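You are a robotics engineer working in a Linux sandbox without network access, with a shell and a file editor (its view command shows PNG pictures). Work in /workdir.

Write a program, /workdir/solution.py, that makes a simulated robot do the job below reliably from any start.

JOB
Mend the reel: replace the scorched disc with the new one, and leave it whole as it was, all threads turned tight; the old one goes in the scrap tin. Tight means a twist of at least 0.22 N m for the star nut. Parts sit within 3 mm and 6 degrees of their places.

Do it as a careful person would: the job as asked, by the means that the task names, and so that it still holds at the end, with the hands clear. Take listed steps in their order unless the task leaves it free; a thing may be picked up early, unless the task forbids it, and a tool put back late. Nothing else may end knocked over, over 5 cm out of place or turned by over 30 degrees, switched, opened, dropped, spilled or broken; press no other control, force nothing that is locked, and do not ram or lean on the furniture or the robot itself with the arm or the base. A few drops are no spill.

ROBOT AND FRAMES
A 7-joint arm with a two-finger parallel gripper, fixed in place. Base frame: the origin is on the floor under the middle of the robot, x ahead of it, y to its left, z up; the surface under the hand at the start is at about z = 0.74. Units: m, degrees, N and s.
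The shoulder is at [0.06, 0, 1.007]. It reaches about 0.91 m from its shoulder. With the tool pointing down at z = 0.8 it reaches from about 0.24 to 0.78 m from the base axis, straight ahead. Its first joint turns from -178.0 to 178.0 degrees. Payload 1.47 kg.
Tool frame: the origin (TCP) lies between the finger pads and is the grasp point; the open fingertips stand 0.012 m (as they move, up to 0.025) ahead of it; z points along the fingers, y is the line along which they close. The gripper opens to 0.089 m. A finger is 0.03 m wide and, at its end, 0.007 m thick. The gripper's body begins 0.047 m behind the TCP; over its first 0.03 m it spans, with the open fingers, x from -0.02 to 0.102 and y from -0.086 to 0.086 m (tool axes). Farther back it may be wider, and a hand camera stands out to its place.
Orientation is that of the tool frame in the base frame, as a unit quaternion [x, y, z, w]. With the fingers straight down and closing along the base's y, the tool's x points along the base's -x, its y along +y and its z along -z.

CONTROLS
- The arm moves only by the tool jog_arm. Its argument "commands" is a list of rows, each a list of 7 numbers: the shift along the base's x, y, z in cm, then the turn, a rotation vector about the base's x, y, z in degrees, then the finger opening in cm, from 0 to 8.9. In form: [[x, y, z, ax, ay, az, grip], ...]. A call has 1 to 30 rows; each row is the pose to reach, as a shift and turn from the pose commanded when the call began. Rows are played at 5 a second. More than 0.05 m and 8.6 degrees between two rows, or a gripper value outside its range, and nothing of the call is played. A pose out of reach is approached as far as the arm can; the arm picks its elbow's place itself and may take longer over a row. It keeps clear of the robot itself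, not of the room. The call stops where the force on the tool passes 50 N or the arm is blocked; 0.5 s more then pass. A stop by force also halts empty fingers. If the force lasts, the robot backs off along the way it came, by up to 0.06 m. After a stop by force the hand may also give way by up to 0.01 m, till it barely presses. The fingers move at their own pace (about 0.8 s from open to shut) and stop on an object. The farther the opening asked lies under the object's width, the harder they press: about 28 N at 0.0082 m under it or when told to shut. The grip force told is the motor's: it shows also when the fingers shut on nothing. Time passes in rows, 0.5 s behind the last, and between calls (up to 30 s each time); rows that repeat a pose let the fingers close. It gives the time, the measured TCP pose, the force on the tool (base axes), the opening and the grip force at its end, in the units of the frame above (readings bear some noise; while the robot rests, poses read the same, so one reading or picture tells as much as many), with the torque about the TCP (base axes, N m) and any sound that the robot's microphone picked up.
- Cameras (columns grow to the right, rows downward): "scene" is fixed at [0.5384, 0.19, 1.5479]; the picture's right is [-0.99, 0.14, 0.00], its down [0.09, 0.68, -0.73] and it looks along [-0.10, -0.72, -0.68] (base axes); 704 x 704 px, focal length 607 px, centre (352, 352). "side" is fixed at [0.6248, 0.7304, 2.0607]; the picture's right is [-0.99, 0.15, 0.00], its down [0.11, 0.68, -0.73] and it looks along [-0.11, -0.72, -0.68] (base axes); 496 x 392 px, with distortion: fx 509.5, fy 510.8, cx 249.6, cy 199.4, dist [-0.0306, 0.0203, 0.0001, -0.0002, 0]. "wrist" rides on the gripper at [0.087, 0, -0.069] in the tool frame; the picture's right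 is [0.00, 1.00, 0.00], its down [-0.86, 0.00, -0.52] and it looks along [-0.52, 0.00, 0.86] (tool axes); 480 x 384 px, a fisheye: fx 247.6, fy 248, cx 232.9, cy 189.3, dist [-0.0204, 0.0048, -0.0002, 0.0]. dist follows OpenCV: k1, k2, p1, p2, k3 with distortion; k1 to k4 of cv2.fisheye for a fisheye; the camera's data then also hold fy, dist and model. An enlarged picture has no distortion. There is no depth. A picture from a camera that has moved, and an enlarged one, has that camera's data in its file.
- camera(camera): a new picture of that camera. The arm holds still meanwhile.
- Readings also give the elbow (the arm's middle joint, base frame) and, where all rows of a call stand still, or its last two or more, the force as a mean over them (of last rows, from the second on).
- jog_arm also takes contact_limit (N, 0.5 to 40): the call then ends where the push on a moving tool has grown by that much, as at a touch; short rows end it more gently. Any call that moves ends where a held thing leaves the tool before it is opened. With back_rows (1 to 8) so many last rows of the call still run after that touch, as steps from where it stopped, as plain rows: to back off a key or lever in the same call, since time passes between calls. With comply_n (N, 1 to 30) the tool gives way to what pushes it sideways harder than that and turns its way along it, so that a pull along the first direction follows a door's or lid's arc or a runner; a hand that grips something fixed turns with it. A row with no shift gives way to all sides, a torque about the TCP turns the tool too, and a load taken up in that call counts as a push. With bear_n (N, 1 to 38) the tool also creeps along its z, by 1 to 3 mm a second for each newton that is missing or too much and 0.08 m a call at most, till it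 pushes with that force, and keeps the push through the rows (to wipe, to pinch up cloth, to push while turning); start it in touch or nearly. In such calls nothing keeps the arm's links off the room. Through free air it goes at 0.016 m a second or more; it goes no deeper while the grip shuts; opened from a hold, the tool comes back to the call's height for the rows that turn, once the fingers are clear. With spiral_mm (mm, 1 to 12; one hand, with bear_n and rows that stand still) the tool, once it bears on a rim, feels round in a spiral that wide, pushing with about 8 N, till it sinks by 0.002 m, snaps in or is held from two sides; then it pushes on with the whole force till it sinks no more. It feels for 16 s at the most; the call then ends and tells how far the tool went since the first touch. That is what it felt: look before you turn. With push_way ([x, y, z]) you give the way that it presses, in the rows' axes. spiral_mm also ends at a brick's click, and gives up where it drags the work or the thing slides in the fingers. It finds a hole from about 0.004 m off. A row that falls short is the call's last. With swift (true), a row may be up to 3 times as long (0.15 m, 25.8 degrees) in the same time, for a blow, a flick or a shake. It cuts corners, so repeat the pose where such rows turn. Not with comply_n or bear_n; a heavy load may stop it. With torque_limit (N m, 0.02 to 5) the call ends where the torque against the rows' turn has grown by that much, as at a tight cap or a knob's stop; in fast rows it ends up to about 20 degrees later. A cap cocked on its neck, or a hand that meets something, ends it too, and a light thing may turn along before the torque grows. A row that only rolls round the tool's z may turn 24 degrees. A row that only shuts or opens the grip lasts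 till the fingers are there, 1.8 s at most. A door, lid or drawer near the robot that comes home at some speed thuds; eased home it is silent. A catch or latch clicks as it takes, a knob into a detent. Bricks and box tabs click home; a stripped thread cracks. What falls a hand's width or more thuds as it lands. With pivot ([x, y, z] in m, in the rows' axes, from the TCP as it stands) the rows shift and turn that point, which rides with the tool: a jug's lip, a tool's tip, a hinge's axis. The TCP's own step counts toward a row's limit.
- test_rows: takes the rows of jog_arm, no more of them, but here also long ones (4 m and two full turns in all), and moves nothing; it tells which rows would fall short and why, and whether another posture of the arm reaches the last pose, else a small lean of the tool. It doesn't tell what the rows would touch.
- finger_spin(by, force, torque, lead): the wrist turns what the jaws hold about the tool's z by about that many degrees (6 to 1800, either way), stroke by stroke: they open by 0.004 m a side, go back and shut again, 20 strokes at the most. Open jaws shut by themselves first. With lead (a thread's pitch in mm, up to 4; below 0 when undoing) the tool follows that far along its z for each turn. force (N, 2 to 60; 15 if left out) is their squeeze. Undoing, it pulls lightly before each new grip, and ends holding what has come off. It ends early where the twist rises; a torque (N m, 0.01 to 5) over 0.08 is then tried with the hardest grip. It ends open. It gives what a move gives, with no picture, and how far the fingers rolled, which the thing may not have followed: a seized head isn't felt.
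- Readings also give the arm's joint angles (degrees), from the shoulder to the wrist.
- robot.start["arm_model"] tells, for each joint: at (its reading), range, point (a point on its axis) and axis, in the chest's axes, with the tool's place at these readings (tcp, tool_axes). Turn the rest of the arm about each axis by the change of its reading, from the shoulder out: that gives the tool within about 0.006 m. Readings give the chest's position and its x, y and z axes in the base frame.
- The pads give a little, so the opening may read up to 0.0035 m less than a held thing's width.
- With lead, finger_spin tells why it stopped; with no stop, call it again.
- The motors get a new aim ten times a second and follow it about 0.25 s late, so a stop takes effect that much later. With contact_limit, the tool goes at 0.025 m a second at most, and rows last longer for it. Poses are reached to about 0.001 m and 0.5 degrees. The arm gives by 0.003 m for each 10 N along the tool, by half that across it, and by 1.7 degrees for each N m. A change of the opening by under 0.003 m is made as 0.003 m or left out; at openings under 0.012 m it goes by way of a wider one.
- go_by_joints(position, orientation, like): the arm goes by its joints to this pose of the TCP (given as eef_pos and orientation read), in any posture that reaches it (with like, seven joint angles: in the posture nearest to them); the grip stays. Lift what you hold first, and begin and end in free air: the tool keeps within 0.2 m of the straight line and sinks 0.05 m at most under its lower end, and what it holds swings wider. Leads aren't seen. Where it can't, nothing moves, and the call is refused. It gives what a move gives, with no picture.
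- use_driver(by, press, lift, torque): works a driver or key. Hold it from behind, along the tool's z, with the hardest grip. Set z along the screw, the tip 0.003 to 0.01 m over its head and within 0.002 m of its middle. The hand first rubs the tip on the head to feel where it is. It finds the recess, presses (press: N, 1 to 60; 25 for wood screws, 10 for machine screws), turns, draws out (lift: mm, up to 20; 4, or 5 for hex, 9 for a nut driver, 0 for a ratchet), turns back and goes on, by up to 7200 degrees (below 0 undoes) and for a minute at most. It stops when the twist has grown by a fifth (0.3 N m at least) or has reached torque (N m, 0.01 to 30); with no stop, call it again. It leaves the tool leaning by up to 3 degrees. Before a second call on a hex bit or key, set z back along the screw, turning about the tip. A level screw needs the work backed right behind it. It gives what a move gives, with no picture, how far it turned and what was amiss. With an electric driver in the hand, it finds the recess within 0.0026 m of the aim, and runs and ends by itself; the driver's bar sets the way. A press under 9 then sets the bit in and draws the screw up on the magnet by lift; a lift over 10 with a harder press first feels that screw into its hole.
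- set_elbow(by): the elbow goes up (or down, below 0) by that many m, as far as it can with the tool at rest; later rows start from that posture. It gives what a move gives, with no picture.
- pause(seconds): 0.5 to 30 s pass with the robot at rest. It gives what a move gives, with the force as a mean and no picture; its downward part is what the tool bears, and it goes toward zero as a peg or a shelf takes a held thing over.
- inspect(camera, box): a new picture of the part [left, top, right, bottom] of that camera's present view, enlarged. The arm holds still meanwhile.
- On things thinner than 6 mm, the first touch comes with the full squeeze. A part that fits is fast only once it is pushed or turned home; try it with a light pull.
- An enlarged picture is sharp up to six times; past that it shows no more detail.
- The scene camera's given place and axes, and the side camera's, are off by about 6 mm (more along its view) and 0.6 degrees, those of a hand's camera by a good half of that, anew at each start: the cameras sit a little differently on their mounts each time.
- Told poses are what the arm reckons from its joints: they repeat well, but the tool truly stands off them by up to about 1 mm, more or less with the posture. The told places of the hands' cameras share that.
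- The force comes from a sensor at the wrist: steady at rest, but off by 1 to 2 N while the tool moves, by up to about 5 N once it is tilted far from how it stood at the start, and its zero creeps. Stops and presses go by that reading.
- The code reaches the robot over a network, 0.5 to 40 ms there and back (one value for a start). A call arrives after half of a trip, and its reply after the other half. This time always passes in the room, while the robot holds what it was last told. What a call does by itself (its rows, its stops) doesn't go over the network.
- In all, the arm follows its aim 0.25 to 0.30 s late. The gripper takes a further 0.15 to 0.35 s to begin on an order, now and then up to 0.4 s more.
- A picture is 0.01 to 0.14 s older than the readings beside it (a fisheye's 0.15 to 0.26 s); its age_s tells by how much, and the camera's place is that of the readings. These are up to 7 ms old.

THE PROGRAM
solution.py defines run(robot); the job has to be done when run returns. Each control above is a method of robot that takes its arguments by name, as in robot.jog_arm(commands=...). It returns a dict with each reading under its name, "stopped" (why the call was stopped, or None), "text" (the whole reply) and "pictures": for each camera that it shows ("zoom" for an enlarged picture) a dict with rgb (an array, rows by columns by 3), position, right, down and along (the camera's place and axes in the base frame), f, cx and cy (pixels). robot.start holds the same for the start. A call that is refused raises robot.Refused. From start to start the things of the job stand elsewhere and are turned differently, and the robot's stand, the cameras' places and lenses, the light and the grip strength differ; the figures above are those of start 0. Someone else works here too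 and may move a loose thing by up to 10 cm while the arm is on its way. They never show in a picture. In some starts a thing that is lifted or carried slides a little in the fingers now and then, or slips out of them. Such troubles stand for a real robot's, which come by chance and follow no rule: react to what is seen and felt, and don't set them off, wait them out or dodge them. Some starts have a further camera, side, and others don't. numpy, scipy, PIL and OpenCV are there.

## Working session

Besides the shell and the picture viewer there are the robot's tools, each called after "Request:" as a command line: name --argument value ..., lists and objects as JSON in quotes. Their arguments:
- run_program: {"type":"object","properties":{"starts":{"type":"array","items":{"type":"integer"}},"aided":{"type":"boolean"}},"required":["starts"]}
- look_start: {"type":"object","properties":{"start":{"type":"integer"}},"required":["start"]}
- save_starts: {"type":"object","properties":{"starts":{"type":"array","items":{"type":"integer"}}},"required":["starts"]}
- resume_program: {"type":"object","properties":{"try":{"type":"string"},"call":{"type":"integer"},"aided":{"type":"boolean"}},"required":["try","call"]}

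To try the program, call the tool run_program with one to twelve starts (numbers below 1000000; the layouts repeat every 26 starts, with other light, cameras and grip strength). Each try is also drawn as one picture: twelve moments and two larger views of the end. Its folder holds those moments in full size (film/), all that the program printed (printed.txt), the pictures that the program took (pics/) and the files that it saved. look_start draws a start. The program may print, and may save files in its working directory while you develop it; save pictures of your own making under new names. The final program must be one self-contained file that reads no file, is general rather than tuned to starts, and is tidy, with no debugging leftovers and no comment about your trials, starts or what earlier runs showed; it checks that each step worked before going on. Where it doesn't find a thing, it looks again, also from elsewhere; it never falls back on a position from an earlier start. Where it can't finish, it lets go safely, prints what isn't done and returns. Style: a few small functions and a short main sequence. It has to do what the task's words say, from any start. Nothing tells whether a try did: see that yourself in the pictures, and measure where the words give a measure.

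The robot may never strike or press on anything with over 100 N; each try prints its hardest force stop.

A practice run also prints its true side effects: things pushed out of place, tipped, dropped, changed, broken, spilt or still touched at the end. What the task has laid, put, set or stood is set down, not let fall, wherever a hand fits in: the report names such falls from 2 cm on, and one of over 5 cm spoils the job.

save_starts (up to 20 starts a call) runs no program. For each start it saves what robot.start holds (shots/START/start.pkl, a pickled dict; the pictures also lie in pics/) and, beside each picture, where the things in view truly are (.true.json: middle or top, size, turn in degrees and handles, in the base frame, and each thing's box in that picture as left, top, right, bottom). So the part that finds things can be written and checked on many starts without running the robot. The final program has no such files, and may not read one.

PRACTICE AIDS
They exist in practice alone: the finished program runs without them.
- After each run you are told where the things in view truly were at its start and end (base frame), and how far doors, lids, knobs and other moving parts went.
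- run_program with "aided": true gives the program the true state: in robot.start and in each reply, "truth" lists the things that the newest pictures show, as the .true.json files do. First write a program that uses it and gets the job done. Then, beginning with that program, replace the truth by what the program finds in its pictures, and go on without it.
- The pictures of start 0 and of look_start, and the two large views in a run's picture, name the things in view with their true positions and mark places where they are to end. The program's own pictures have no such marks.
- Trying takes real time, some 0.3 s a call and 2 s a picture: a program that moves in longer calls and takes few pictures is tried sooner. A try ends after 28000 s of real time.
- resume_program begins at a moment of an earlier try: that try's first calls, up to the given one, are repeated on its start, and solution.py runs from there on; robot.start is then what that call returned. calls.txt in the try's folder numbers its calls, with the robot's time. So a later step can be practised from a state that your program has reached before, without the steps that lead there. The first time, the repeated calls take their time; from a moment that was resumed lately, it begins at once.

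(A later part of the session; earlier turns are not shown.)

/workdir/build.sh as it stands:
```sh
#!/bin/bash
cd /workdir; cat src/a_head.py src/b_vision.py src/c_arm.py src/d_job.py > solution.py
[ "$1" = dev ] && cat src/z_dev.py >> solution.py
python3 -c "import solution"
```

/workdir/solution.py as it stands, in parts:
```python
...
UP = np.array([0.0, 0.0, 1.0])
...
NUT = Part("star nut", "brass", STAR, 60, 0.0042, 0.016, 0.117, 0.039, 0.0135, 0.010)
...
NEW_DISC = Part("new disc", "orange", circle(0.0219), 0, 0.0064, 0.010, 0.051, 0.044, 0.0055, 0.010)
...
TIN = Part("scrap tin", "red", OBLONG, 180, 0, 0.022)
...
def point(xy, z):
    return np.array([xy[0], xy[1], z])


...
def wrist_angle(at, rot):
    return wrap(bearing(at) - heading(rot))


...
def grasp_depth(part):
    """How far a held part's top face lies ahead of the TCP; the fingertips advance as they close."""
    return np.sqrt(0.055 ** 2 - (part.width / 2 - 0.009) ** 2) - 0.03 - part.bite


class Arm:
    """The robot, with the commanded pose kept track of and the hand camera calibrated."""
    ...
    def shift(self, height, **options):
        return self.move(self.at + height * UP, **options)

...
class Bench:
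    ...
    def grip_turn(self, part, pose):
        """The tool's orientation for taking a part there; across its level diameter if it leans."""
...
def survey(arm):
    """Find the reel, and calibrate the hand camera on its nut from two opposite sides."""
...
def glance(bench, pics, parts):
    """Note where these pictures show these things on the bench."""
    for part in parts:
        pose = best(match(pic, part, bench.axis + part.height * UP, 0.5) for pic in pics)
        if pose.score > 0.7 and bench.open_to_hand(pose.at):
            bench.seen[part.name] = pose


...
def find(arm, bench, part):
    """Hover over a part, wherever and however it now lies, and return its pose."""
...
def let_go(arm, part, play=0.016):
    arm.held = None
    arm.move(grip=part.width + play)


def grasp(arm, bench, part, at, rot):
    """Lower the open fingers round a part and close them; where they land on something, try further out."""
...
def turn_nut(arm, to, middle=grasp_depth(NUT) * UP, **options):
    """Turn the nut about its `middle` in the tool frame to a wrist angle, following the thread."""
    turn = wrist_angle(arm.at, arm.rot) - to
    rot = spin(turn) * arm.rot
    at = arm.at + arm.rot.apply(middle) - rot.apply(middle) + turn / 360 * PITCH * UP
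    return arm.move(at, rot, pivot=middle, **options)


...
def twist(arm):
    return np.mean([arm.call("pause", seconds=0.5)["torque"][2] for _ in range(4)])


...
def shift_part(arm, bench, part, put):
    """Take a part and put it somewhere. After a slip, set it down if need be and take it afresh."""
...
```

Request:
run_program --starts '[38,39,40,41,42,43,44,45,46,47,48,49]' --aided true

```text
start 38: the program ran to its end; ended at 689 s after 474 calls; force stops 0; side effects: none; picture: runs/024_start38/film.png
truly, at the start (base frame, m): new disc middle [0.524, -0.092, 0.745], turned -114.0 degrees; reel spool middle [0.66, 0.0, 0.802], turned -90.0 degrees; thrust collar middle [0.66, 0.0, 0.823], turned -90.0 degrees; spring pack middle [0.66, 0.0, 0.834], turned -90.0 degrees; star nut middle [0.66, 0.0, 0.849], turned -90.0 degrees; scrap top [0.648, -0.244, 0.744], turned -95.0 degrees
truly, at the end (base frame, m): new disc middle [0.661, 0.0, 0.786], turned -114.0 degrees; reel spool middle [0.66, 0.0, 0.802], turned -90.0 degrees; thrust collar middle [0.66, 0.0, 0.823], turned -90.0 degrees; spring pack middle [0.66, 0.0, 0.834], turned -90.0 degrees; star nut middle [0.66, 0.0, 0.849], turned -166.0 degrees; scorched disc middle [0.651, -0.242, 0.749], turned -170.0 degrees; scrap top [0.648, -0.244, 0.744], turned -95.0 degrees; leaflet middle [0.948, -0.094, 0.873], turned -101.0 degrees; scrap tin middle [0.648, -0.244, 0.751], turned -95.0 degrees
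473 The reel is mended, and the scorched disc is in the scrap tin.
joints -139..86 -68..51 -47..129 75..140 -39..68 29..94 -172..135

start 39: the program ran to its end; ended at 628 s after 417 calls; force stops 0; side effects: none; picture: runs/024_start39/film.png
truly, at the start (base frame, m): new disc middle [0.623, 0.175, 0.745], turned -101.0 degrees; reel spool middle [0.66, 0.35, 0.802], turned -90.0 degrees; thrust collar middle [0.66, 0.35, 0.823], turned -90.0 degrees; spring pack middle [0.66, 0.35, 0.834], turned -90.0 degrees; star nut middle [0.66, 0.35, 0.849], turned -90.0 degrees; scrap top [0.632, 0.014, 0.744], turned -74.0 degrees; scrap tin middle [0.632, 0.014, 0.751], turned -74.0 degrees
truly, at the end (base frame, m): new disc middle [0.66, 0.35, 0.786], turned -101.0 degrees; reel spool middle [0.66, 0.35, 0.802], turned -90.0 degrees; thrust collar middle [0.661, 0.35, 0.823], turned -110.0 degrees; spring pack middle [0.66, 0.35, 0.834], turned -90.0 degrees; star nut middle [0.66, 0.35, 0.849], turned 48.0 degrees; scorched disc middle [0.632, 0.018, 0.749], turned -130.0 degrees; scrap top [0.632, 0.014, 0.744], turned -74.0 degrees; leaflet middle [0.954, 0.341, 0.873], turned -104.0 degrees; scrap tin middle [0.632, 0.014, 0.751], turned -74.0 degrees
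416 The reel is mended, and the scorched disc is in the scrap tin.
joints -13..68 -37..58 -35..33 35..134 -23..24 34..92 -141..115

start 40: the program ran to its end; ended at 639 s after 419 calls; force stops 0; side effects: none; picture: runs/024_start40/film.png
truly, at the start (base frame, m): new disc middle [0.734, 0.102, 0.745], turned -82.0 degrees; reel spool middle [0.71, 0.25, 0.802], turned -90.0 degrees; thrust collar middle [0.71, 0.25, 0.823], turned -90.0 degrees; spring pack middle [0.71, 0.25, 0.834], turned -90.0 degrees; star nut middle [0.71, 0.25, 0.849], turned -90.0 degrees; scrap top [0.545, 0.121, 0.744], turned 119.0 degrees; scrap tin middle [0.545, 0.121, 0.751], turned 119.0 degrees
truly, at the end (base frame, m): new disc middle [0.71, 0.25, 0.786], turned -82.0 degrees; reel spool middle [0.71, 0.25, 0.802], turned -89.0 degrees; thrust collar middle [0.71, 0.25, 0.823], turned -89.0 degrees; spring pack middle [0.71, 0.25, 0.834], turned -89.0 degrees; star nut middle [0.71, 0.25, 0.849], turned 35.0 degrees; scorched disc middle [0.549, 0.123, 0.749], turned -120.0 degrees; scrap top [0.545, 0.121, 0.744], turned 119.0 degrees; scrap tin middle [0.545, 0.121, 0.751], turned 119.0 degrees; leaflet middle [0.948, 0.15, 0.873], turned -93.0 degrees
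418 The reel is mended, and the scorched disc is in the scrap tin.
joints -11..65 -51..58 -45..28 34..123 -34..24 35..96 -151..115

start 41: the program ran to its end; ended at 675 s after 439 calls; force stops 0; side effects: none; picture: runs/024_start41/film.png
truly, at the start (base frame, m): new disc middle [0.663, 0.065, 0.745], turned 124.0 degrees; reel spool middle [0.66, 0.2, 0.802], turned -90.0 degrees; thrust collar middle [0.66, 0.2, 0.823], turned -90.0 degrees; spring pack middle [0.66, 0.2, 0.834], turned -90.0 degrees; star nut middle [0.66, 0.2, 0.849], turned -90.0 degrees; scrap top [0.722, -0.066, 0.744], turned -55.0 degrees
truly, at the end (base frame, m): new disc middle [0.66, 0.2, 0.786], turned 124.0 degrees; reel spool middle [0.661, 0.2, 0.802], turned -90.0 degrees; thrust collar middle [0.66, 0.2, 0.823], turned -109.0 degrees; spring pack middle [0.66, 0.2, 0.834], turned -90.0 degrees; star nut middle [0.66, 0.2, 0.849], turned 38.0 degrees; scorched disc middle [0.72, -0.068, 0.749], turned 20.0 degrees; scrap top [0.722, -0.066, 0.744], turned -55.0 degrees; leaflet middle [0.942, 0.304, 0.873], turned -99.0 degrees; scrap tin middle [0.722, -0.066, 0.751], turned -55.0 degrees
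438 The reel is mended, and the scorched disc is in the scrap tin.
joints -45..56 -14..57 -30..67 63..136 -39..21 32..82 -145..152

start 42: the program ran to its end; ended at 659 s after 426 calls; force stops 0; side effects: none; picture: runs/024_start42/film.png
truly, at the start (base frame, m): new disc middle [0.735, 0.003, 0.745], turned 21.0 degrees; reel spool middle [0.66, 0.2, 0.802], turned -90.0 degrees; thrust collar middle [0.66, 0.2, 0.823], turned -90.0 degrees; spring pack middle [0.66, 0.2, 0.834], turned -90.0 degrees; star nut middle [0.66, 0.2, 0.849], turned -90.0 degrees; scrap top [0.663, -0.139, 0.744], turned -115.0 degrees
truly, at the end (base frame, m): new disc middle [0.66, 0.2, 0.786], turned -89.0 degrees; reel spool middle [0.66, 0.2, 0.802], turned -90.0 degrees; thrust collar middle [0.66, 0.2, 0.823], turned -90.0 degrees; spring pack middle [0.66, 0.2, 0.834], turned 139.0 degrees; star nut middle [0.66, 0.2, 0.849], turned 29.0 degrees; scorched disc middle [0.66, -0.138, 0.749], turned -60.0 degrees; scrap top [0.663, -0.139, 0.744], turned -115.0 degrees; leaflet middle [0.929, 0.303, 0.873], turned -91.0 degrees; scrap tin middle [0.663, -0.139, 0.751], turned -115.0 degrees
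425 The reel is mended, and the scorched disc is in the scrap tin.
joints -22..45 -9..58 -40..30 58..133 -18..28 33..90 -134..148

start 43: the program ran to its end; ended at 693 s after 433 calls; force stops 0; side effects: none; picture: runs/024_start43/film.png
truly, at the start (base frame, m): new disc middle [0.566, 0.079, 0.745], turned -19.0 degrees; reel spool middle [0.66, 0.3, 0.802], turned -90.0 degrees; thrust collar middle [0.66, 0.3, 0.823], turned -90.0 degrees; spring pack middle [0.66, 0.3, 0.834], turned -90.0 degrees; star nut middle [0.66, 0.3, 0.849], turned -90.0 degrees; scrap top [0.753, -0.039, 0.744], turned -108.0 degrees
truly, at the end (base frame, m): new disc middle [0.66, 0.3, 0.786], turned -19.0 degrees; reel spool middle [0.66, 0.3, 0.802], turned -91.0 degrees; thrust collar middle [0.66, 0.3, 0.823], turned -110.0 degrees; spring pack middle [0.659, 0.3, 0.834], turned 140.0 degrees; star nut middle [0.66, 0.3, 0.849], turned 40.0 degrees; scorched disc middle [0.752, -0.04, 0.749], turned -31.0 degrees; scrap top [0.753, -0.039, 0.744], turned -108.0 degrees; leaflet middle [0.964, 0.304, 0.873], turned -103.0 degrees; scrap tin middle [0.753, -0.039, 0.751], turned -108.0 degrees
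432 The reel is mended, and the scorched disc is in the scrap tin.
joints -37..38 -20..60 -25..34 44..121 -23..21 35..89 -147..150

start 44: the program ran to its end; ended at 762 s after 501 calls; force stops 0; side effects: none; picture: runs/024_start44/film.png
truly, at the start (base frame, m): new disc middle [0.65, -0.012, 0.745], turned 84.0 degrees; reel spool middle [0.66, 0.2, 0.802], turned -90.0 degrees; thrust collar middle [0.66, 0.2, 0.823], turned -90.0 degrees; spring pack middle [0.66, 0.2, 0.834], turned -90.0 degrees; star nut middle [0.66, 0.2, 0.849], turned -90.0 degrees; scrap top [0.715, -0.143, 0.744], turned -63.0 degrees
truly, at the end (base frame, m): new disc middle [0.66, 0.2, 0.786], turned 82.0 degrees; reel spool middle [0.661, 0.2, 0.802], turned -89.0 degrees; thrust collar middle [0.66, 0.2, 0.823], turned -139.0 degrees; spring pack middle [0.66, 0.2, 0.834], turned -90.0 degrees; star nut middle [0.66, 0.2, 0.849], turned 34.0 degrees; scorched disc middle [0.71, -0.143, 0.749], turned 10.0 degrees; scrap top [0.715, -0.143, 0.744], turned -63.0 degrees; leaflet middle [0.94, 0.27, 0.873], turned -74.0 degrees; scrap tin middle [0.715, -0.143, 0.751], turned -63.0 degrees
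500 The reel is mended, and the scorched disc is in the scrap tin.
joints -138..78 -61..63 -55..150 63..134 -58..58 33..86 -150..162

start 45: the program ran to its end; ended at 618 s after 420 calls; force stops 0; side effects: none; picture: runs/024_start45/film.png
truly, at the start (base frame, m): new disc middle [0.507, -0.033, 0.745], turned -5.0 degrees; reel spool middle [0.66, 0.1, 0.802], turned -90.0 degrees; thrust collar middle [0.66, 0.1, 0.823], turned -90.0 degrees; spring pack middle [0.66, 0.1, 0.834], turned -90.0 degrees; star nut middle [0.66, 0.1, 0.849], turned -90.0 degrees; scrap top [0.642, -0.157, 0.744], turned -36.0 degrees; scrap tin middle [0.642, -0.157, 0.751], turned -36.0 degrees
truly, at the end (base frame, m): new disc middle [0.66, 0.1, 0.786], turned -7.0 degrees; reel spool middle [0.66, 0.1, 0.802], turned -90.0 degrees; thrust collar middle [0.66, 0.1, 0.823], turned -89.0 degrees; spring pack middle [0.66, 0.1, 0.834], turned -90.0 degrees; star nut middle [0.66, 0.1, 0.849], turned 24.0 degrees; scorched disc middle [0.643, -0.152, 0.749], turned -90.0 degrees; scrap top [0.642, -0.157, 0.744], turned -36.0 degrees; leaflet middle [0.898, 0.154, 0.873], turned -75.0 degrees; scrap tin middle [0.642, -0.157, 0.751], turned -36.0 degrees
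419 The reel is mended, and the scorched disc is in the scrap tin.
joints -28..66 -51..49 -46..29 72..133 -34..19 30..95 -153..113

start 46: the program ran to its end; ended at 630 s after 426 calls; force stops 0; side effects: none; picture: runs/024_start46/film.png
truly, at the start (base frame, m): new disc middle [0.691, -0.047, 0.745], turned 66.0 degrees; reel spool middle [0.66, 0.1, 0.802], turned -90.0 degrees; thrust collar middle [0.66, 0.1, 0.823], turned -90.0 degrees; spring pack middle [0.66, 0.1, 0.834], turned -90.0 degrees; star nut middle [0.66, 0.1, 0.849], turned -90.0 degrees; scrap top [0.525, -0.072, 0.744], turned 156.0 degrees
truly, at the end (base frame, m): new disc middle [0.66, 0.1, 0.786], turned 65.0 degrees; reel spool middle [0.66, 0.101, 0.802], turned -89.0 degrees; thrust collar middle [0.66, 0.1, 0.823], turned -89.0 degrees; spring pack middle [0.66, 0.101, 0.834], turned -89.0 degrees; star nut middle [0.66, 0.1, 0.849], turned 23.0 degrees; scorched disc middle [0.524, -0.068, 0.749], turned -90.0 degrees; scrap top [0.525, -0.072, 0.744], turned 156.0 degrees; leaflet middle [0.937, 0.046, 0.873], turned -91.0 degrees; scrap tin middle [0.525, -0.072, 0.751], turned 156.0 degrees
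425 The reel is mended, and the scorched disc is in the scrap tin.
joints -10..45 -10..49 -42..22 71..132 -13..28 30..88 -138..112

start 47: the program ran to its end; ended at 700 s after 450 calls; force stops 0; side effects: none; picture: runs/024_start47/film.png
truly, at the start (base frame, m): new disc middle [0.636, -0.056, 0.745], turned 125.0 degrees; reel spool middle [0.66, 0.25, 0.802], turned -90.0 degrees; thrust collar middle [0.66, 0.25, 0.823], turned -90.0 degrees; spring pack middle [0.66, 0.25, 0.834], turned -90.0 degrees; star nut middle [0.66, 0.25, 0.849], turned -90.0 degrees; scrap top [0.73, 0.064, 0.744], turned -94.0 degrees
truly, at the end (base frame, m): new disc middle [0.66, 0.25, 0.786], turned 125.0 degrees; reel spool middle [0.66, 0.25, 0.802], turned -90.0 degrees; thrust collar middle [0.66, 0.25, 0.823], turned -89.0 degrees; spring pack middle [0.66, 0.251, 0.834], turned 150.0 degrees; star nut middle [0.66, 0.25, 0.849], turned 39.0 degrees; scorched disc middle [0.727, 0.066, 0.749], turned -21.0 degrees; scrap top [0.73, 0.064, 0.744], turned -94.0 degrees; scrap tin middle [0.73, 0.064, 0.751], turned -94.0 degrees; leaflet middle [0.969, 0.119, 0.873], turned -99.0 degrees
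449 The reel is mended, and the scorched disc is in the scrap tin.
joints -22..81 -55..55 -47..55 58..147 -38..22 31..102 -159..156

start 48: the program ran to its end; ended at 704 s after 456 calls; force stops 0; side effects: none; picture: runs/024_start48/film.png
truly, at the start (base frame, m): new disc middle [0.691, 0.113, 0.745], turned 48.0 degrees; reel spool middle [0.66, 0.25, 0.802], turned -90.0 degrees; thrust collar middle [0.66, 0.25, 0.823], turned -90.0 degrees; spring pack middle [0.66, 0.25, 0.834], turned -90.0 degrees; star nut middle [0.66, 0.25, 0.849], turned -90.0 degrees; scrap top [0.668, -0.067, 0.744], turned -79.0 degrees
truly, at the end (base frame, m): new disc middle [0.66, 0.25, 0.786], turned 48.0 degrees; reel spool middle [0.66, 0.251, 0.802], turned -90.0 degrees; thrust collar middle [0.66, 0.251, 0.823], turned -90.0 degrees; spring pack middle [0.66, 0.25, 0.834], turned -160.0 degrees; star nut middle [0.66, 0.25, 0.849], turned 41.0 degrees; scorched disc middle [0.668, -0.063, 0.749], turned -31.0 degrees; scrap top [0.668, -0.067, 0.744], turned -79.0 degrees; leaflet middle [0.916, 0.318, 0.873], turned -80.0 degrees; scrap tin middle [0.668, -0.067, 0.751], turned -79.0 degrees
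455 The reel is mended, and the scorched disc is in the scrap tin.
joints -28..67 -36..52 -35..53 57..134 -34..23 34..90 -146..159

start 49: the program ran to its end; ended at 639 s after 424 calls; force stops 0; side effects: none; picture: runs/024_start49/film.png
truly, at the start (base frame, m): new disc middle [0.34, -0.396, 0.745], turned 19.0 degrees; reel spool middle [0.538, -0.396, 0.802], turned -135.0 degrees; thrust collar middle [0.538, -0.396, 0.823], turned -135.0 degrees; spring pack middle [0.538, -0.396, 0.834], turned -135.0 degrees; star nut middle [0.538, -0.396, 0.849], turned -135.0 degrees; scrap top [0.42, -0.557, 0.744], turned -144.0 degrees; scrap tin middle [0.42, -0.557, 0.751], turned -144.0 degrees
truly, at the end (base frame, m): new disc middle [0.538, -0.396, 0.786], turned 12.0 degrees; reel spool middle [0.538, -0.396, 0.802], turned -134.0 degrees; thrust collar middle [0.538, -0.396, 0.823], turned -134.0 degrees; spring pack middle [0.537, -0.395, 0.834], turned -134.0 degrees; star nut middle [0.538, -0.396, 0.849], turned -30.0 degrees; scorched disc middle [0.419, -0.553, 0.749], turned -95.0 degrees; scrap top [0.42, -0.557, 0.744], turned -144.0 degrees; scrap tin middle [0.42, -0.557, 0.751], turned -144.0 degrees; leaflet middle [0.648, -0.675, 0.873], turned -137.0 degrees
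423 The reel is mended, and the scorched disc is in the scrap tin.
joints -68..-8 -4..50 -43..10 66..132 -6..30 31..84 -151..108
```

```bash
cd /workdir; for r in runs/024_*; do echo $r $(grep "> twist" $r/trace.txt | sed 's/.*-> //' | tr '\n' ' '); grep -i -c "sound\|crack\|thud\|click" $r/trace.txt; done; grep -i -h "sound\|crack\|thud\|click" runs/024_*/trace.txt | cut -c1-300 | head; tail -42 runs/024_start38/trace.txt | cut -c1-220
```

```text
runs/024_start38 0.0100 0.0525 0.1575 0.1800 0.1975 0.2475 0.3300
0
runs/024_start39 -0.0075 0.0875 0.1650 0.1900 0.2825
0
runs/024_start40 -0.0200 0.0675 0.1450 0.2075 0.2525 0.3075
0
runs/024_start41 0.0000 0.1575 0.1750 0.2200 0.3300
0
runs/024_start42 0.0000 0.0850 0.1650 0.2325 0.2650 0.3325
0
runs/024_start43 -0.0175 0.1625 0.2225 0.1600 0.2400 0.3225
0
runs/024_start44 0.0025 0.1825 0.1525 0.2400 0.2700 0.3300
0
runs/024_start45 0.0000 0.1050 0.1650 0.2575 0.3800
0
runs/024_start46 -0.0075 0.1150 0.1725 0.2025 0.2150 0.2550 0.3075
0
runs/024_start47 0.0100 0.0975 0.2200 0.3425
0
runs/024_start48 0.0150 0.1725 0.2075 0.3475
0
runs/024_start49 0.0050 0.1700 0.2325 0.1350 0.3025
0
444 t659 pause {'seconds': 0.5} p [660.1  -2.2 867.6] yaw 86.0 j7 -113.0 F [0.26, 0.03, 0.69] Tz 0.16 o 0.0394  
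445 t660 pause {'seconds': 0.5} p [660.1  -2.2 867.4] yaw 85.9 j7 -112.9 F [0.41, 0.08, 0.47] Tz 0.22 o 0.0394  
   > twist () -> 0.1575
446 t661 jog_arm {'rows': 1, 'last': [-0.0, -0.0, -0.0, 0.0, -0.0, -4.0, 2.9]} p [660.1  -2.2 867.4] yaw 82.7 j7 -109.9 F [2.3, -1.4, 0.2] Tz 0.54 o 0.0394  
447 t662 pause {'seconds': 0.5} p [660.2  -2.1 867.3] yaw 82.3 j7 -109.5 F [0.46, -0.47, 0.22] Tz 0.23 o 0.0394  
448 t663 pause {'seconds': 0.5} p [660.2  -2.1 867.1] yaw 82.1 j7 -109.4 F [0.5, -0.39, 0.24] Tz 0.15 o 0.0394  
449 t664 pause {'seconds': 0.5} p [660.1  -2.2 867.1] yaw 82.1 j7 -109.4 F [0.48, -0.37, 0.23] Tz 0.21 o 0.0394  
450 t665 pause {'seconds': 0.5} p [660.1  -2.2 867. ] yaw 82.1 j7 -109.4 F [0.68, -0.23, 0.2] Tz 0.13 o 0.0394  
   > twist () -> 0.1800
451 t665 jog_arm {'rows': 1, 'last': [-0.0, -0.0, -0.0, 0.0, 0.0, -4.0, 2.9]} p [660.1  -2.2 866.9] yaw 78.7 j7 -106.2 F [1.7, -1.5, 0.3] Tz 0.63 o 0.0394  
452 t666 pause {'seconds': 0.5} p [660.1  -2.1 866.8] yaw 78.3 j7 -105.8 F [-0.2, -0.4, 0.21] Tz 0.37 o 0.0394  
453 t667 pause {'seconds': 0.5} p [660.1  -2.1 866.6] yaw 78.1 j7 -105.6 F [0.16, -0.34, 0.38] Tz 0.16 o 0.0394  
454 t668 pause {'seconds': 0.5} p [660.2  -1.8 866.4] yaw 78.1 j7 -105.6 F [0.25, -0.37, 0.3] Tz 0.13 o 0.0394  
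455 t669 pause {'seconds': 0.5} p [660.2  -1.8 866.4] yaw 78.1 j7 -105.6 F [0.29, -0.34, 0.17] Tz 0.13 o 0.0394  
   > twist () -> 0.1975
456 t671 jog_arm {'rows': 1, 'last': [-0.0, -0.0, -0.0, 0.0, -0.0, -4.0, 2.9]} p [660.2  -1.8 866.4] yaw 74.5 j7 -102.2 F [1.5, -0.6, -1.6] Tz 0.45 o 0.0398  
457 t672 pause {'seconds': 0.5} p [660.2  -1.8 866.5] yaw 74.3 j7 -102.0 F [1.26, -0.67, -3.87] Tz 0.29 o 0.0398  
458 t673 pause {'seconds': 0.5} p [660.3  -1.8 866.6] yaw 74.2 j7 -101.9 F [0.59, -0.61, -4.41] Tz 0.19 o 0.0398  
459 t674 pause {'seconds': 0.5} p [660.3  -1.8 866.6] yaw 74.2 j7 -101.9 F [0.16, -0.67, -4.73] Tz 0.29 o 0.0398  
460 t675 pause {'seconds': 0.5} p [660.3  -1.8 866.7] yaw 74.2 j7 -101.9 F [0.02, -0.65, -4.79] Tz 0.22 o 0.0398  
   > twist () -> 0.2475
461 t676 jog_arm {'rows': 1, 'last': [-0.0, -0.0, -0.0, -0.0, 0.0, -4.0, 2.9]} p [660.2  -2.  866.8] yaw 70.9 j7 -98.8 F [-0.2, -1.0, -5.4] Tz 0.6 o 0.0398  
462 t677 pause {'seconds': 0.5} p [660.2  -2.  866.8] yaw 70.6 j7 -98.5 F [-0.62, -1.04, -5.33] Tz 0.37 o 0.0398  
463 t678 pause {'seconds': 0.5} p [660.1  -2.4 866.9] yaw 70.4 j7 -98.4 F [-1.51, -0.44, -3.32] Tz 0.35 o 0.0398  
464 t679 pause {'seconds': 0.5} p [660.1  -2.4 867. ] yaw 70.4 j7 -98.3 F [-1.36, -0.26, -2.57] Tz 0.3 o 0.0398  
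465 t680 pause {'seconds': 0.5} p [660.1  -2.4 867.1] yaw 70.4 j7 -98.3 F [-0.97, -0.26, -2.56] Tz 0.3 o 0.0398  
   > twist () -> 0.3300
466 t682 jog_arm {'rows': 1, 'last': [0.0, 0.0, 0.0, 0.0, 0.0, 0.0, 5.5]} p [660.4  -2.6 865.1] yaw 70.0 j7 -98.0 F [-0.38, -0.13, -0.76] Tz 0.01 o 0.0542  
      T star nut [0.66, 0.0, 0.849] yaw -166.0 tilt 0 [0.841, 0.857]
467 t683 jog_arm {'rows': 2, 'last': [0.0, 0.0, 4.0, 0.0, 0.0, 0.0, 5.5]} p [659.7  -2.  908.2] yaw 70.0 j7 -96.5 F [0.0, -0.4, 0.2] Tz 0.01 o 0.0542  
468 t684 jog_arm {'rows': 2, 'last': [-0.0, -0.01, 5.89, -0.11, -0.03, -0.0, 8.9]} p [660.   -2.6 966.6] yaw 70.0 j7 -94.4 F [0.3, -0.2, 0.4] Tz 0.01 o 0.0885  
469 t685 pause {'seconds': 0.5} p [659.9  -2.3 967.2] yaw 70.0 j7 -94.4 F [0.19, -0.18, 0.45] Tz 0.01 o 0.0885  
470 inspect {'camera': 'wrist', 'box': [97, 15, 368, 269]}
   > resting (star nut,[ 0.6603 -0.0025  0.857 ],0.0900) -> (Pose([660.3  -2.5 857. ] ypr=[15.  0.  0.] s=0.88),Pose([749.9  64.7 778. ] ypr=[50.  0.  0.] s=0.35))
471 t687 jog_arm {'rows': 2, 'last': [0.0, 0.0, -5.5, -0.0, 0.0, 5.31, 5.9]} p [660.3  -2.5 911.7] yaw 74.9 j7 -100.9 F [0.1, -0.2, 0.1] Tz 0.0 o 0.0585  
472 t688 pause {'seconds': 0.5} p [660.3  -2.4 911.7] yaw 74.9 j7 -100.9 F [0.14, -0.16, 0.21] Tz 0.01 o 0.0585  
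473 inspect {'camera': 'wrist', 'box': [137, 108, 329, 274]}
   > resting (star nut,[ 0.6603 -0.0025  0.857 ],0.0250) -> (Pose([660.3  -2.5 857. ] ypr=[15.  0.  0.] s=0.87),Pose([635.6  22.2 822. ] ypr=[55.  0.  0.] s=0.14))
   > close_look (star nut,Pose([660.3  -2.5 857. ] ypr=[15.  0.  0.] s=0.88)) -> Pose([660.3  -2.7 856.9] ypr=[13.9 -0.   0. ] s=0.87)
   > shift_part (star nut,screw_on) -> None
The reel is mended, and the scorched disc is in the scrap tin.
474 t689 jog_arm {'rows': 2, 'last': [0.0, 0.0, 7.8, 0.0, 0.0, 0.0, 5.9]} p [659.7  -3.  990. ] yaw 75.0 j7 -98.3 F [0.3, 0.1, -0.5] Tz 0.01 o 0.0585  
```

View /workdir/runs/024_start44/film.png

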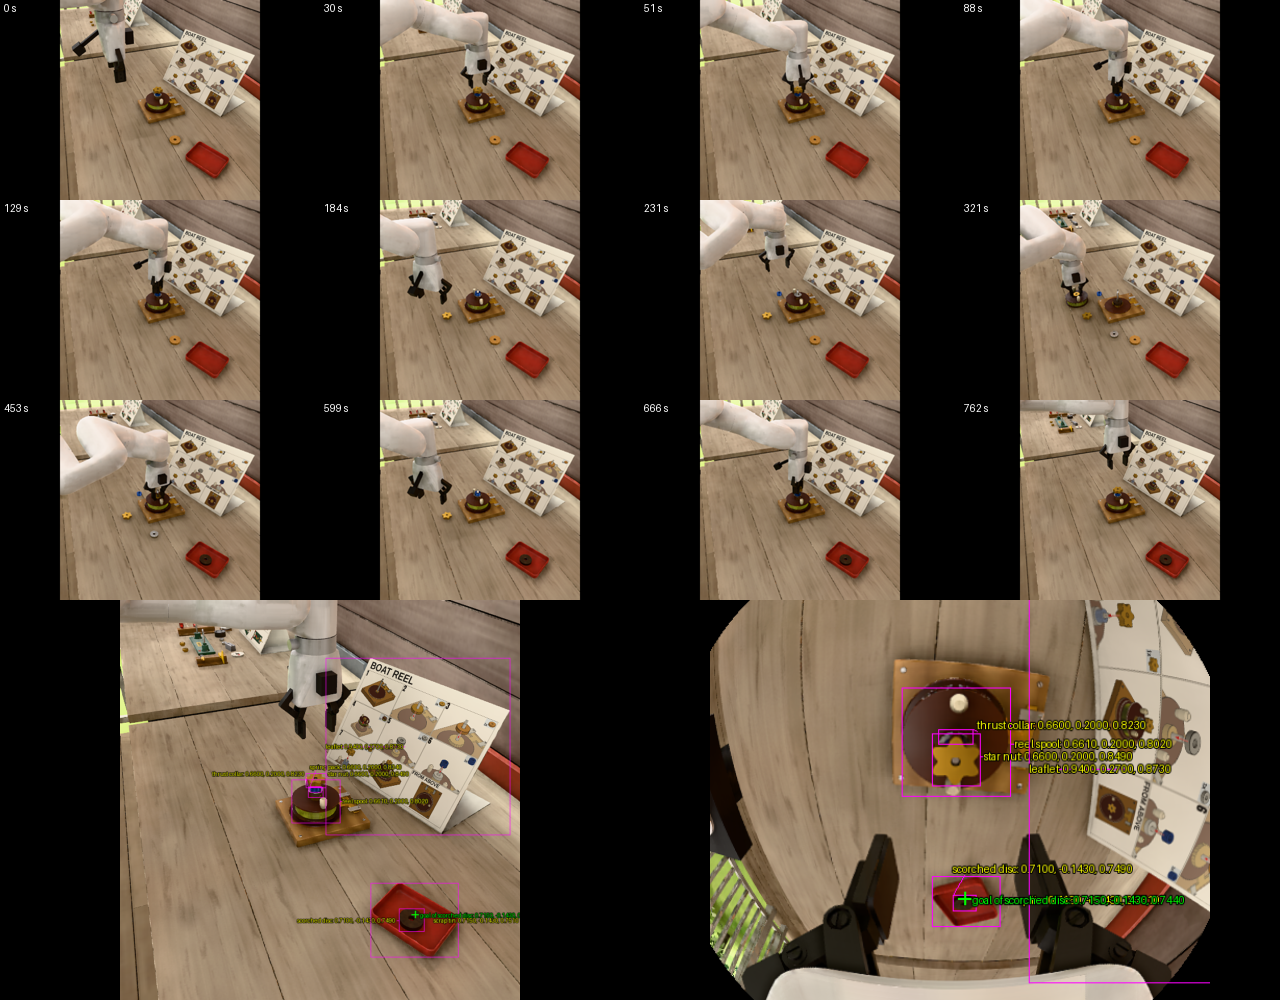

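```bash
cd /workdir; cat > dev/x_break.py <<'EOF'

def _nut(arm):
    for t in arm.reading.get('truth') or []:
        if t['name'] == 'star nut': return t.get('yaw'), t.get('centre')
def breakaway(arm, bench, label):
    pose = find(arm, bench, NUT)
    rot = bench.grip_turn(NUT, pose)
    zero = twist(arm)
    grasp(arm, bench, NUT, point(bench.axis, pose.at[2]) - rot.apply(grasp_depth(NUT) * UP), rot)
    out = []
    for n in range(22):
        turn_nut(arm, wrist_angle(arm.at, arm.rot) - (1 if n < 8 else 4))
        first = arm.reading['torque'][2] - zero
        tw = twist(arm) - zero
        out.append('%.2f/%.2f@%s' % (first, tw, _nut(arm)[0]))
    _print(label, ' '.join(out))
    let_go(arm, NUT)
    arm.shift(0.08)
def _run(robot):
    arm = Arm(robot)
    bench = survey(arm)
    glance(bench, robot.start["pictures"].values(), (TIN, NEW_DISC))
    breakaway(arm, bench, 'as found')
    shift_part(arm, bench, NUT, park)
    shift_part(arm, bench, NUT, screw_on)
    breakaway(arm, bench, 'as left')
EOF
./build.sh dev; cat dev/x_break.py >> solution.py; python3 -c "import solution"
```

```text
(no output)
```

Request:
run_program --starts '[39,40,45,49]' --aided true

```text
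start 39: the program ran to its end; ended at 560 s after 445 calls; force stops 0; side effects: none; picture: runs/025_start39/film.png
truly, at the start (base frame, m): new disc middle [0.623, 0.175, 0.745], turned -101.0 degrees; reel spool middle [0.66, 0.35, 0.802], turned -90.0 degrees; thrust collar middle [0.66, 0.35, 0.823], turned -90.0 degrees; spring pack middle [0.66, 0.35, 0.834], turned -90.0 degrees; star nut middle [0.66, 0.35, 0.849], turned -90.0 degrees; scrap top [0.632, 0.014, 0.744], turned -74.0 degrees; scrap tin middle [0.632, 0.014, 0.751], turned -74.0 degrees
truly, at the end (base frame, m): new disc middle [0.623, 0.175, 0.745], turned -101.0 degrees; reel spool middle [0.66, 0.35, 0.802], turned -90.0 degrees; thrust collar middle [0.66, 0.35, 0.823], turned -90.0 degrees; spring pack middle [0.66, 0.35, 0.835], turned -89.0 degrees; star nut middle [0.66, 0.35, 0.849], turned -73.0 degrees; scrap top [0.632, 0.014, 0.744], turned -74.0 degrees; leaflet middle [0.954, 0.341, 0.873], turned -104.0 degrees; scrap tin middle [0.632, 0.014, 0.751], turned -74.0 degrees
as found -0.07/-0.03@-89.0 -0.10/-0.05@-88.0 -0.10/-0.03@-87.0 -0.10/-0.02@-86.0 -0.07/-0.02@-85.0 -0.06/-0.04@-84.0 -0.08/-0.02@-83.0 -0.10/-0.04@-82.0 -0.08/-0.02@-78.0 -0.08/-0.04@-74.0 -0.01/-0.03@-70.0 -0.05/0.01@-66.0 -0.01/-0.02@-62.0 -0.05/-0.02@-58.0 -0.06/0.01@-54.0 0.01/-0.03@-50.0 -0.01/-0.01@-46.0 0.01/-0.02@-42.0 -0.05/-0.02@-38.0 -0.02/-0.01@-34.0 -0.05/-0.00@-30.0 -0.06/-0.01@-26.0
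as left -0.46/-0.10@-136.0 -0.40/-0.13@-135.0 -0.30/-0.12@-134.0 -0.33/-0.15@-134.0 -0.47/-0.19@-133.0 -0.28/-0.20@-132.0 -0.35/-0.17@-131.0 -0.31/-0.17@-130.0 -0.36/-0.23@-126.0 -0.33/-0.10@-122.0 -0.14/-0.11@-118.0 -0.11/-0.08@-113.0 -0.19/-0.10@-110.0 -0.08/-0.06@-105.0 -0.15/-0.04@-101.0 -0.13/-0.05@-98.0 -0.12/-0.02@-94.0 -0.01/-0.02@-89.0 0.02/-0.04@-85.0 -0.01/0.02@-81.0 -0.07/-0.02@-77.0 -0.00/-0.01@-73.0
joints 11..68 -37..58 -35..31 31..122 -22..22 42..90 -141..115

start 40: the program ran to its end; ended at 576 s after 445 calls; force stops 0; side effects: none; picture: runs/025_start40/film.png
truly, at the start (base frame, m): new disc middle [0.734, 0.102, 0.745], turned -82.0 degrees; reel spool middle [0.71, 0.25, 0.802], turned -90.0 degrees; thrust collar middle [0.71, 0.25, 0.823], turned -90.0 degrees; spring pack middle [0.71, 0.25, 0.834], turned -90.0 degrees; star nut middle [0.71, 0.25, 0.849], turned -90.0 degrees; scrap top [0.545, 0.121, 0.744], turned 119.0 degrees; scrap tin middle [0.545, 0.121, 0.751], turned 119.0 degrees
truly, at the end (base frame, m): new disc middle [0.734, 0.102, 0.745], turned -82.0 degrees; reel spool middle [0.71, 0.25, 0.802], turned -90.0 degrees; thrust collar middle [0.71, 0.25, 0.823], turned -89.0 degrees; spring pack middle [0.71, 0.25, 0.835], turned -89.0 degrees; star nut middle [0.71, 0.25, 0.849], turned -94.0 degrees; scrap top [0.545, 0.121, 0.744], turned 119.0 degrees; leaflet middle [0.948, 0.15, 0.873], turned -93.0 degrees; scrap tin middle [0.545, 0.121, 0.751], turned 119.0 degrees
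as found -0.09/-0.03@-89.0 -0.10/-0.02@-88.0 -0.10/-0.04@-87.0 -0.07/-0.03@-86.0 -0.07/-0.03@-85.0 -0.09/-0.03@-84.0 -0.08/-0.04@-83.0 -0.07/-0.03@-82.0 -0.07/-0.03@-78.0 -0.07/-0.05@-74.0 -0.07/-0.04@-70.0 -0.05/-0.04@-66.0 -0.06/-0.04@-62.0 -0.04/-0.01@-58.0 -0.04/-0.03@-54.0 -0.04/-0.03@-50.0 -0.05/-0.03@-46.0 -0.03/-0.01@-42.0 -0.04/-0.01@-38.0 -0.05/-0.03@-34.0 -0.04/-0.03@-30.0 -0.04/-0.03@-25.0
as left -0.34/-0.19@-157.0 -0.30/-0.17@-157.0 -0.49/-0.17@-155.0 -0.39/-0.18@-155.0 -0.45/-0.21@-154.0 -0.49/-0.13@-153.0 -0.41/-0.24@-152.0 -0.46/-0.24@-151.0 -0.36/-0.15@-146.0 -0.27/-0.12@-142.0 -0.23/-0.11@-138.0 -0.22/-0.09@-134.0 -0.12/-0.06@-130.0 -0.09/-0.06@-126.0 -0.12/-0.05@-122.0 -0.12/-0.05@-118.0 -0.10/-0.07@-114.0 -0.10/-0.04@-110.0 -0.09/-0.03@-106.0 -0.09/-0.05@-102.0 -0.07/-0.04@-98.0 -0.06/-0.00@-94.0
joints 2..65 -51..63 -45..29 23..123 -34..24 41..96 -151..115

start 45: the program ran to its end; ended at 551 s after 444 calls; force stops 0; side effects: none; picture: runs/025_start45/film.png
truly, at the start (base frame, m): new disc middle [0.507, -0.033, 0.745], turned -5.0 degrees; reel spool middle [0.66, 0.1, 0.802], turned -90.0 degrees; thrust collar middle [0.66, 0.1, 0.823], turned -90.0 degrees; spring pack middle [0.66, 0.1, 0.834], turned -90.0 degrees; star nut middle [0.66, 0.1, 0.849], turned -90.0 degrees; scrap top [0.642, -0.157, 0.744], turned -36.0 degrees; scrap tin middle [0.642, -0.157, 0.751], turned -36.0 degrees
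truly, at the end (base frame, m): new disc middle [0.507, -0.033, 0.745], turned -5.0 degrees; reel spool middle [0.66, 0.1, 0.802], turned -90.0 degrees; thrust collar middle [0.66, 0.1, 0.823], turned -89.0 degrees; spring pack middle [0.66, 0.1, 0.835], turned -89.0 degrees; star nut middle [0.66, 0.1, 0.849], turned -92.0 degrees; scrap top [0.642, -0.157, 0.744], turned -36.0 degrees; leaflet middle [0.898, 0.154, 0.873], turned -75.0 degrees; scrap tin middle [0.642, -0.157, 0.751], turned -36.0 degrees
as found -0.10/-0.03@-89.0 -0.06/-0.02@-88.0 -0.06/-0.01@-87.0 -0.05/-0.01@-86.0 -0.04/-0.03@-85.0 -0.09/-0.03@-84.0 -0.09/-0.03@-83.0 -0.05/-0.03@-82.0 -0.06/-0.04@-78.0 -0.03/-0.04@-74.0 -0.07/-0.03@-70.0 -0.06/-0.04@-66.0 -0.04/-0.03@-62.0 -0.05/-0.02@-58.0 -0.04/-0.02@-54.0 -0.04/-0.02@-50.0 -0.04/-0.03@-46.0 -0.03/-0.02@-42.0 -0.04/-0.03@-38.0 -0.04/-0.03@-33.0 -0.04/-0.03@-30.0 -0.04/-0.02@-26.0
as left -0.50/-0.20@-156.0 -0.46/-0.18@-155.0 -0.54/-0.22@-154.0 -0.40/-0.21@-154.0 -0.52/-0.19@-152.0 -0.46/-0.23@-152.0 -0.40/-0.14@-150.0 -0.44/-0.22@-150.0 -0.40/-0.15@-145.0 -0.23/-0.15@-141.0 -0.30/-0.07@-137.0 -0.19/-0.06@-133.0 -0.14/-0.06@-129.0 -0.13/-0.01@-125.0 -0.16/-0.04@-120.0 -0.14/-0.04@-117.0 -0.12/-0.02@-112.0 -0.09/-0.05@-109.0 -0.05/-0.01@-105.0 -0.05/-0.05@-101.0 -0.08/-0.04@-96.0 -0.06/-0.03@-92.0
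joints -5..66 -51..35 -46..19 79..130 -34..18 31..95 -149..111

start 49: the program ran to its end; ended at 567 s after 456 calls; force stops 0; side effects: none; picture: runs/025_start49/film.png
truly, at the start (base frame, m): new disc middle [0.34, -0.396, 0.745], turned 19.0 degrees; reel spool middle [0.538, -0.396, 0.802], turned -135.0 degrees; thrust collar middle [0.538, -0.396, 0.823], turned -135.0 degrees; spring pack middle [0.538, -0.396, 0.834], turned -135.0 degrees; star nut middle [0.538, -0.396, 0.849], turned -135.0 degrees; scrap top [0.42, -0.557, 0.744], turned -144.0 degrees; scrap tin middle [0.42, -0.557, 0.751], turned -144.0 degrees
truly, at the end (base frame, m): new disc middle [0.34, -0.396, 0.745], turned 19.0 degrees; reel spool middle [0.538, -0.396, 0.802], turned -135.0 degrees; thrust collar middle [0.538, -0.396, 0.823], turned -135.0 degrees; spring pack middle [0.538, -0.396, 0.834], turned -134.0 degrees; star nut middle [0.538, -0.396, 0.849], turned -145.0 degrees; scrap top [0.42, -0.557, 0.744], turned -144.0 degrees; scrap tin middle [0.42, -0.557, 0.751], turned -144.0 degrees; leaflet middle [0.648, -0.675, 0.873], turned -137.0 degrees
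as found -0.09/-0.03@-134.0 -0.11/-0.06@-133.0 -0.07/-0.02@-132.0 -0.09/-0.03@-131.0 -0.06/-0.03@-130.0 -0.05/-0.02@-129.0 -0.09/-0.04@-128.0 -0.09/-0.02@-127.0 -0.07/-0.02@-123.0 -0.03/-0.04@-119.0 -0.06/-0.02@-115.0 -0.06/-0.02@-111.0 -0.03/-0.02@-107.0 -0.02/-0.01@-103.0 0.02/0.01@-99.0 0.00/0.01@-95.0 -0.04/0.01@-91.0 -0.03/-0.01@-87.0 0.01/-0.00@-83.0 0.01/-0.01@-79.0 0.01/-0.01@-75.0 -0.05/-0.00@-71.0
as left -0.16/-0.06@153.0 -0.32/-0.12@154.0 -0.42/-0.17@154.0 -0.60/-0.21@155.0 -0.38/-0.20@156.0 -0.45/-0.20@157.0 -0.40/-0.20@157.0 -0.54/-0.22@159.0 -0.48/-0.11@163.0 -0.35/-0.23@167.0 -0.21/-0.12@171.0 -0.17/-0.10@175.0 -0.19/-0.09@179.0 -0.19/-0.07@-176.0 -0.13/-0.06@-173.0 -0.11/-0.04@-169.0 -0.06/-0.01@-165.0 -0.10/-0.03@-161.0 -0.05/-0.03@-157.0 -0.04/-0.04@-153.0 -0.06/-0.03@-149.0 0.01/0.00@-145.0
joints -68..-11 -4..40 -38..15 75..128 -10..26 31..84 -144..108
```

```bash
cd /workdir; sed -e "s/    breakaway(arm, bench, 'as found')//" -e "s/    shift_part(arm, bench, NUT, screw_on)/    shift_part(arm, bench, SPRING, park); shift_part(arm, bench, NUT, screw_on)/" dev/x_break.py > dev/x_break2.py; ./build.sh dev; cat dev/x_break2.py >> solution.py; python3 -c "import solution"
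```

```text
(no output)
```

Request:
run_program --starts '[39,45]' --aided true

```text
start 39: the program ran to its end; ended at 465 s after 334 calls; force stops 0; side effects: none; picture: runs/026_start39/film.png
truly, at the start (base frame, m): new disc middle [0.623, 0.175, 0.745], turned -101.0 degrees; reel spool middle [0.66, 0.35, 0.802], turned -90.0 degrees; thrust collar middle [0.66, 0.35, 0.823], turned -90.0 degrees; spring pack middle [0.66, 0.35, 0.834], turned -90.0 degrees; star nut middle [0.66, 0.35, 0.849], turned -90.0 degrees; scrap top [0.632, 0.014, 0.744], turned -74.0 degrees; scrap tin middle [0.632, 0.014, 0.751], turned -74.0 degrees
truly, at the end (base frame, m): new disc middle [0.623, 0.175, 0.745], turned -101.0 degrees; reel spool middle [0.66, 0.35, 0.802], turned -90.0 degrees; thrust collar middle [0.66, 0.35, 0.823], turned -90.0 degrees; spring pack middle [0.522, 0.257, 0.747], turned -90.0 degrees; star nut middle [0.66, 0.35, 0.849], turned 155.0 degrees; scrap top [0.632, 0.014, 0.744], turned -74.0 degrees; leaflet middle [0.954, 0.341, 0.873], turned -104.0 degrees; scrap tin middle [0.632, 0.014, 0.751], turned -74.0 degrees
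as left -0.27/-0.24@92.0 -0.29/-0.25@93.0 -0.28/-0.25@94.0 -0.27/-0.24@94.0 -0.28/-0.20@95.0 -0.28/-0.26@96.0 -0.28/-0.24@97.0 -0.27/-0.23@98.0 -0.23/-0.22@102.0 -0.17/-0.15@106.0 -0.13/-0.11@110.0 -0.07/-0.06@114.0 -0.02/-0.03@119.0 -0.01/-0.02@123.0 -0.01/-0.01@127.0 -0.02/-0.01@131.0 -0.01/-0.00@135.0 -0.02/-0.01@139.0 0.01/0.01@143.0 0.00/0.01@147.0 0.00/0.01@151.0 0.00/0.01@155.0
joints 8..68 -37..58 -35..30 32..122 -21..24 38..91 -141..118

start 45: the program ran to its end; ended at 461 s after 333 calls; force stops 0; side effects: none; picture: runs/026_start45/film.png
truly, at the start (base frame, m): new disc middle [0.507, -0.033, 0.745], turned -5.0 degrees; reel spool middle [0.66, 0.1, 0.802], turned -90.0 degrees; thrust collar middle [0.66, 0.1, 0.823], turned -90.0 degrees; spring pack middle [0.66, 0.1, 0.834], turned -90.0 degrees; star nut middle [0.66, 0.1, 0.849], turned -90.0 degrees; scrap top [0.642, -0.157, 0.744], turned -36.0 degrees; scrap tin middle [0.642, -0.157, 0.751], turned -36.0 degrees
truly, at the end (base frame, m): new disc middle [0.507, -0.033, 0.745], turned -5.0 degrees; reel spool middle [0.66, 0.1, 0.802], turned -90.0 degrees; thrust collar middle [0.66, 0.1, 0.823], turned -90.0 degrees; spring pack middle [0.657, 0.25, 0.747], turned -90.0 degrees; star nut middle [0.66, 0.1, 0.849], turned 130.0 degrees; scrap top [0.642, -0.157, 0.744], turned -36.0 degrees; leaflet middle [0.898, 0.154, 0.873], turned -75.0 degrees; scrap tin middle [0.642, -0.157, 0.751], turned -36.0 degrees
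as left -0.29/-0.29@66.0 -0.29/-0.29@67.0 -0.29/-0.27@68.0 -0.29/-0.26@69.0 -0.29/-0.26@70.0 -0.29/-0.27@71.0 -0.26/-0.24@72.0 -0.26/-0.26@73.0 -0.22/-0.20@77.0 -0.18/-0.17@81.0 -0.12/-0.11@85.0 -0.08/-0.07@89.0 -0.04/-0.04@93.0 -0.02/-0.03@98.0 -0.02/-0.02@101.0 -0.02/-0.03@106.0 -0.02/-0.01@110.0 -0.02/-0.01@114.0 -0.02/-0.01@118.0 -0.03/-0.02@122.0 -0.02/-0.02@126.0 -0.02/-0.03@130.0
joints -9..66 -51..48 -46..22 72..130 -34..19 31..95 -149..117
```

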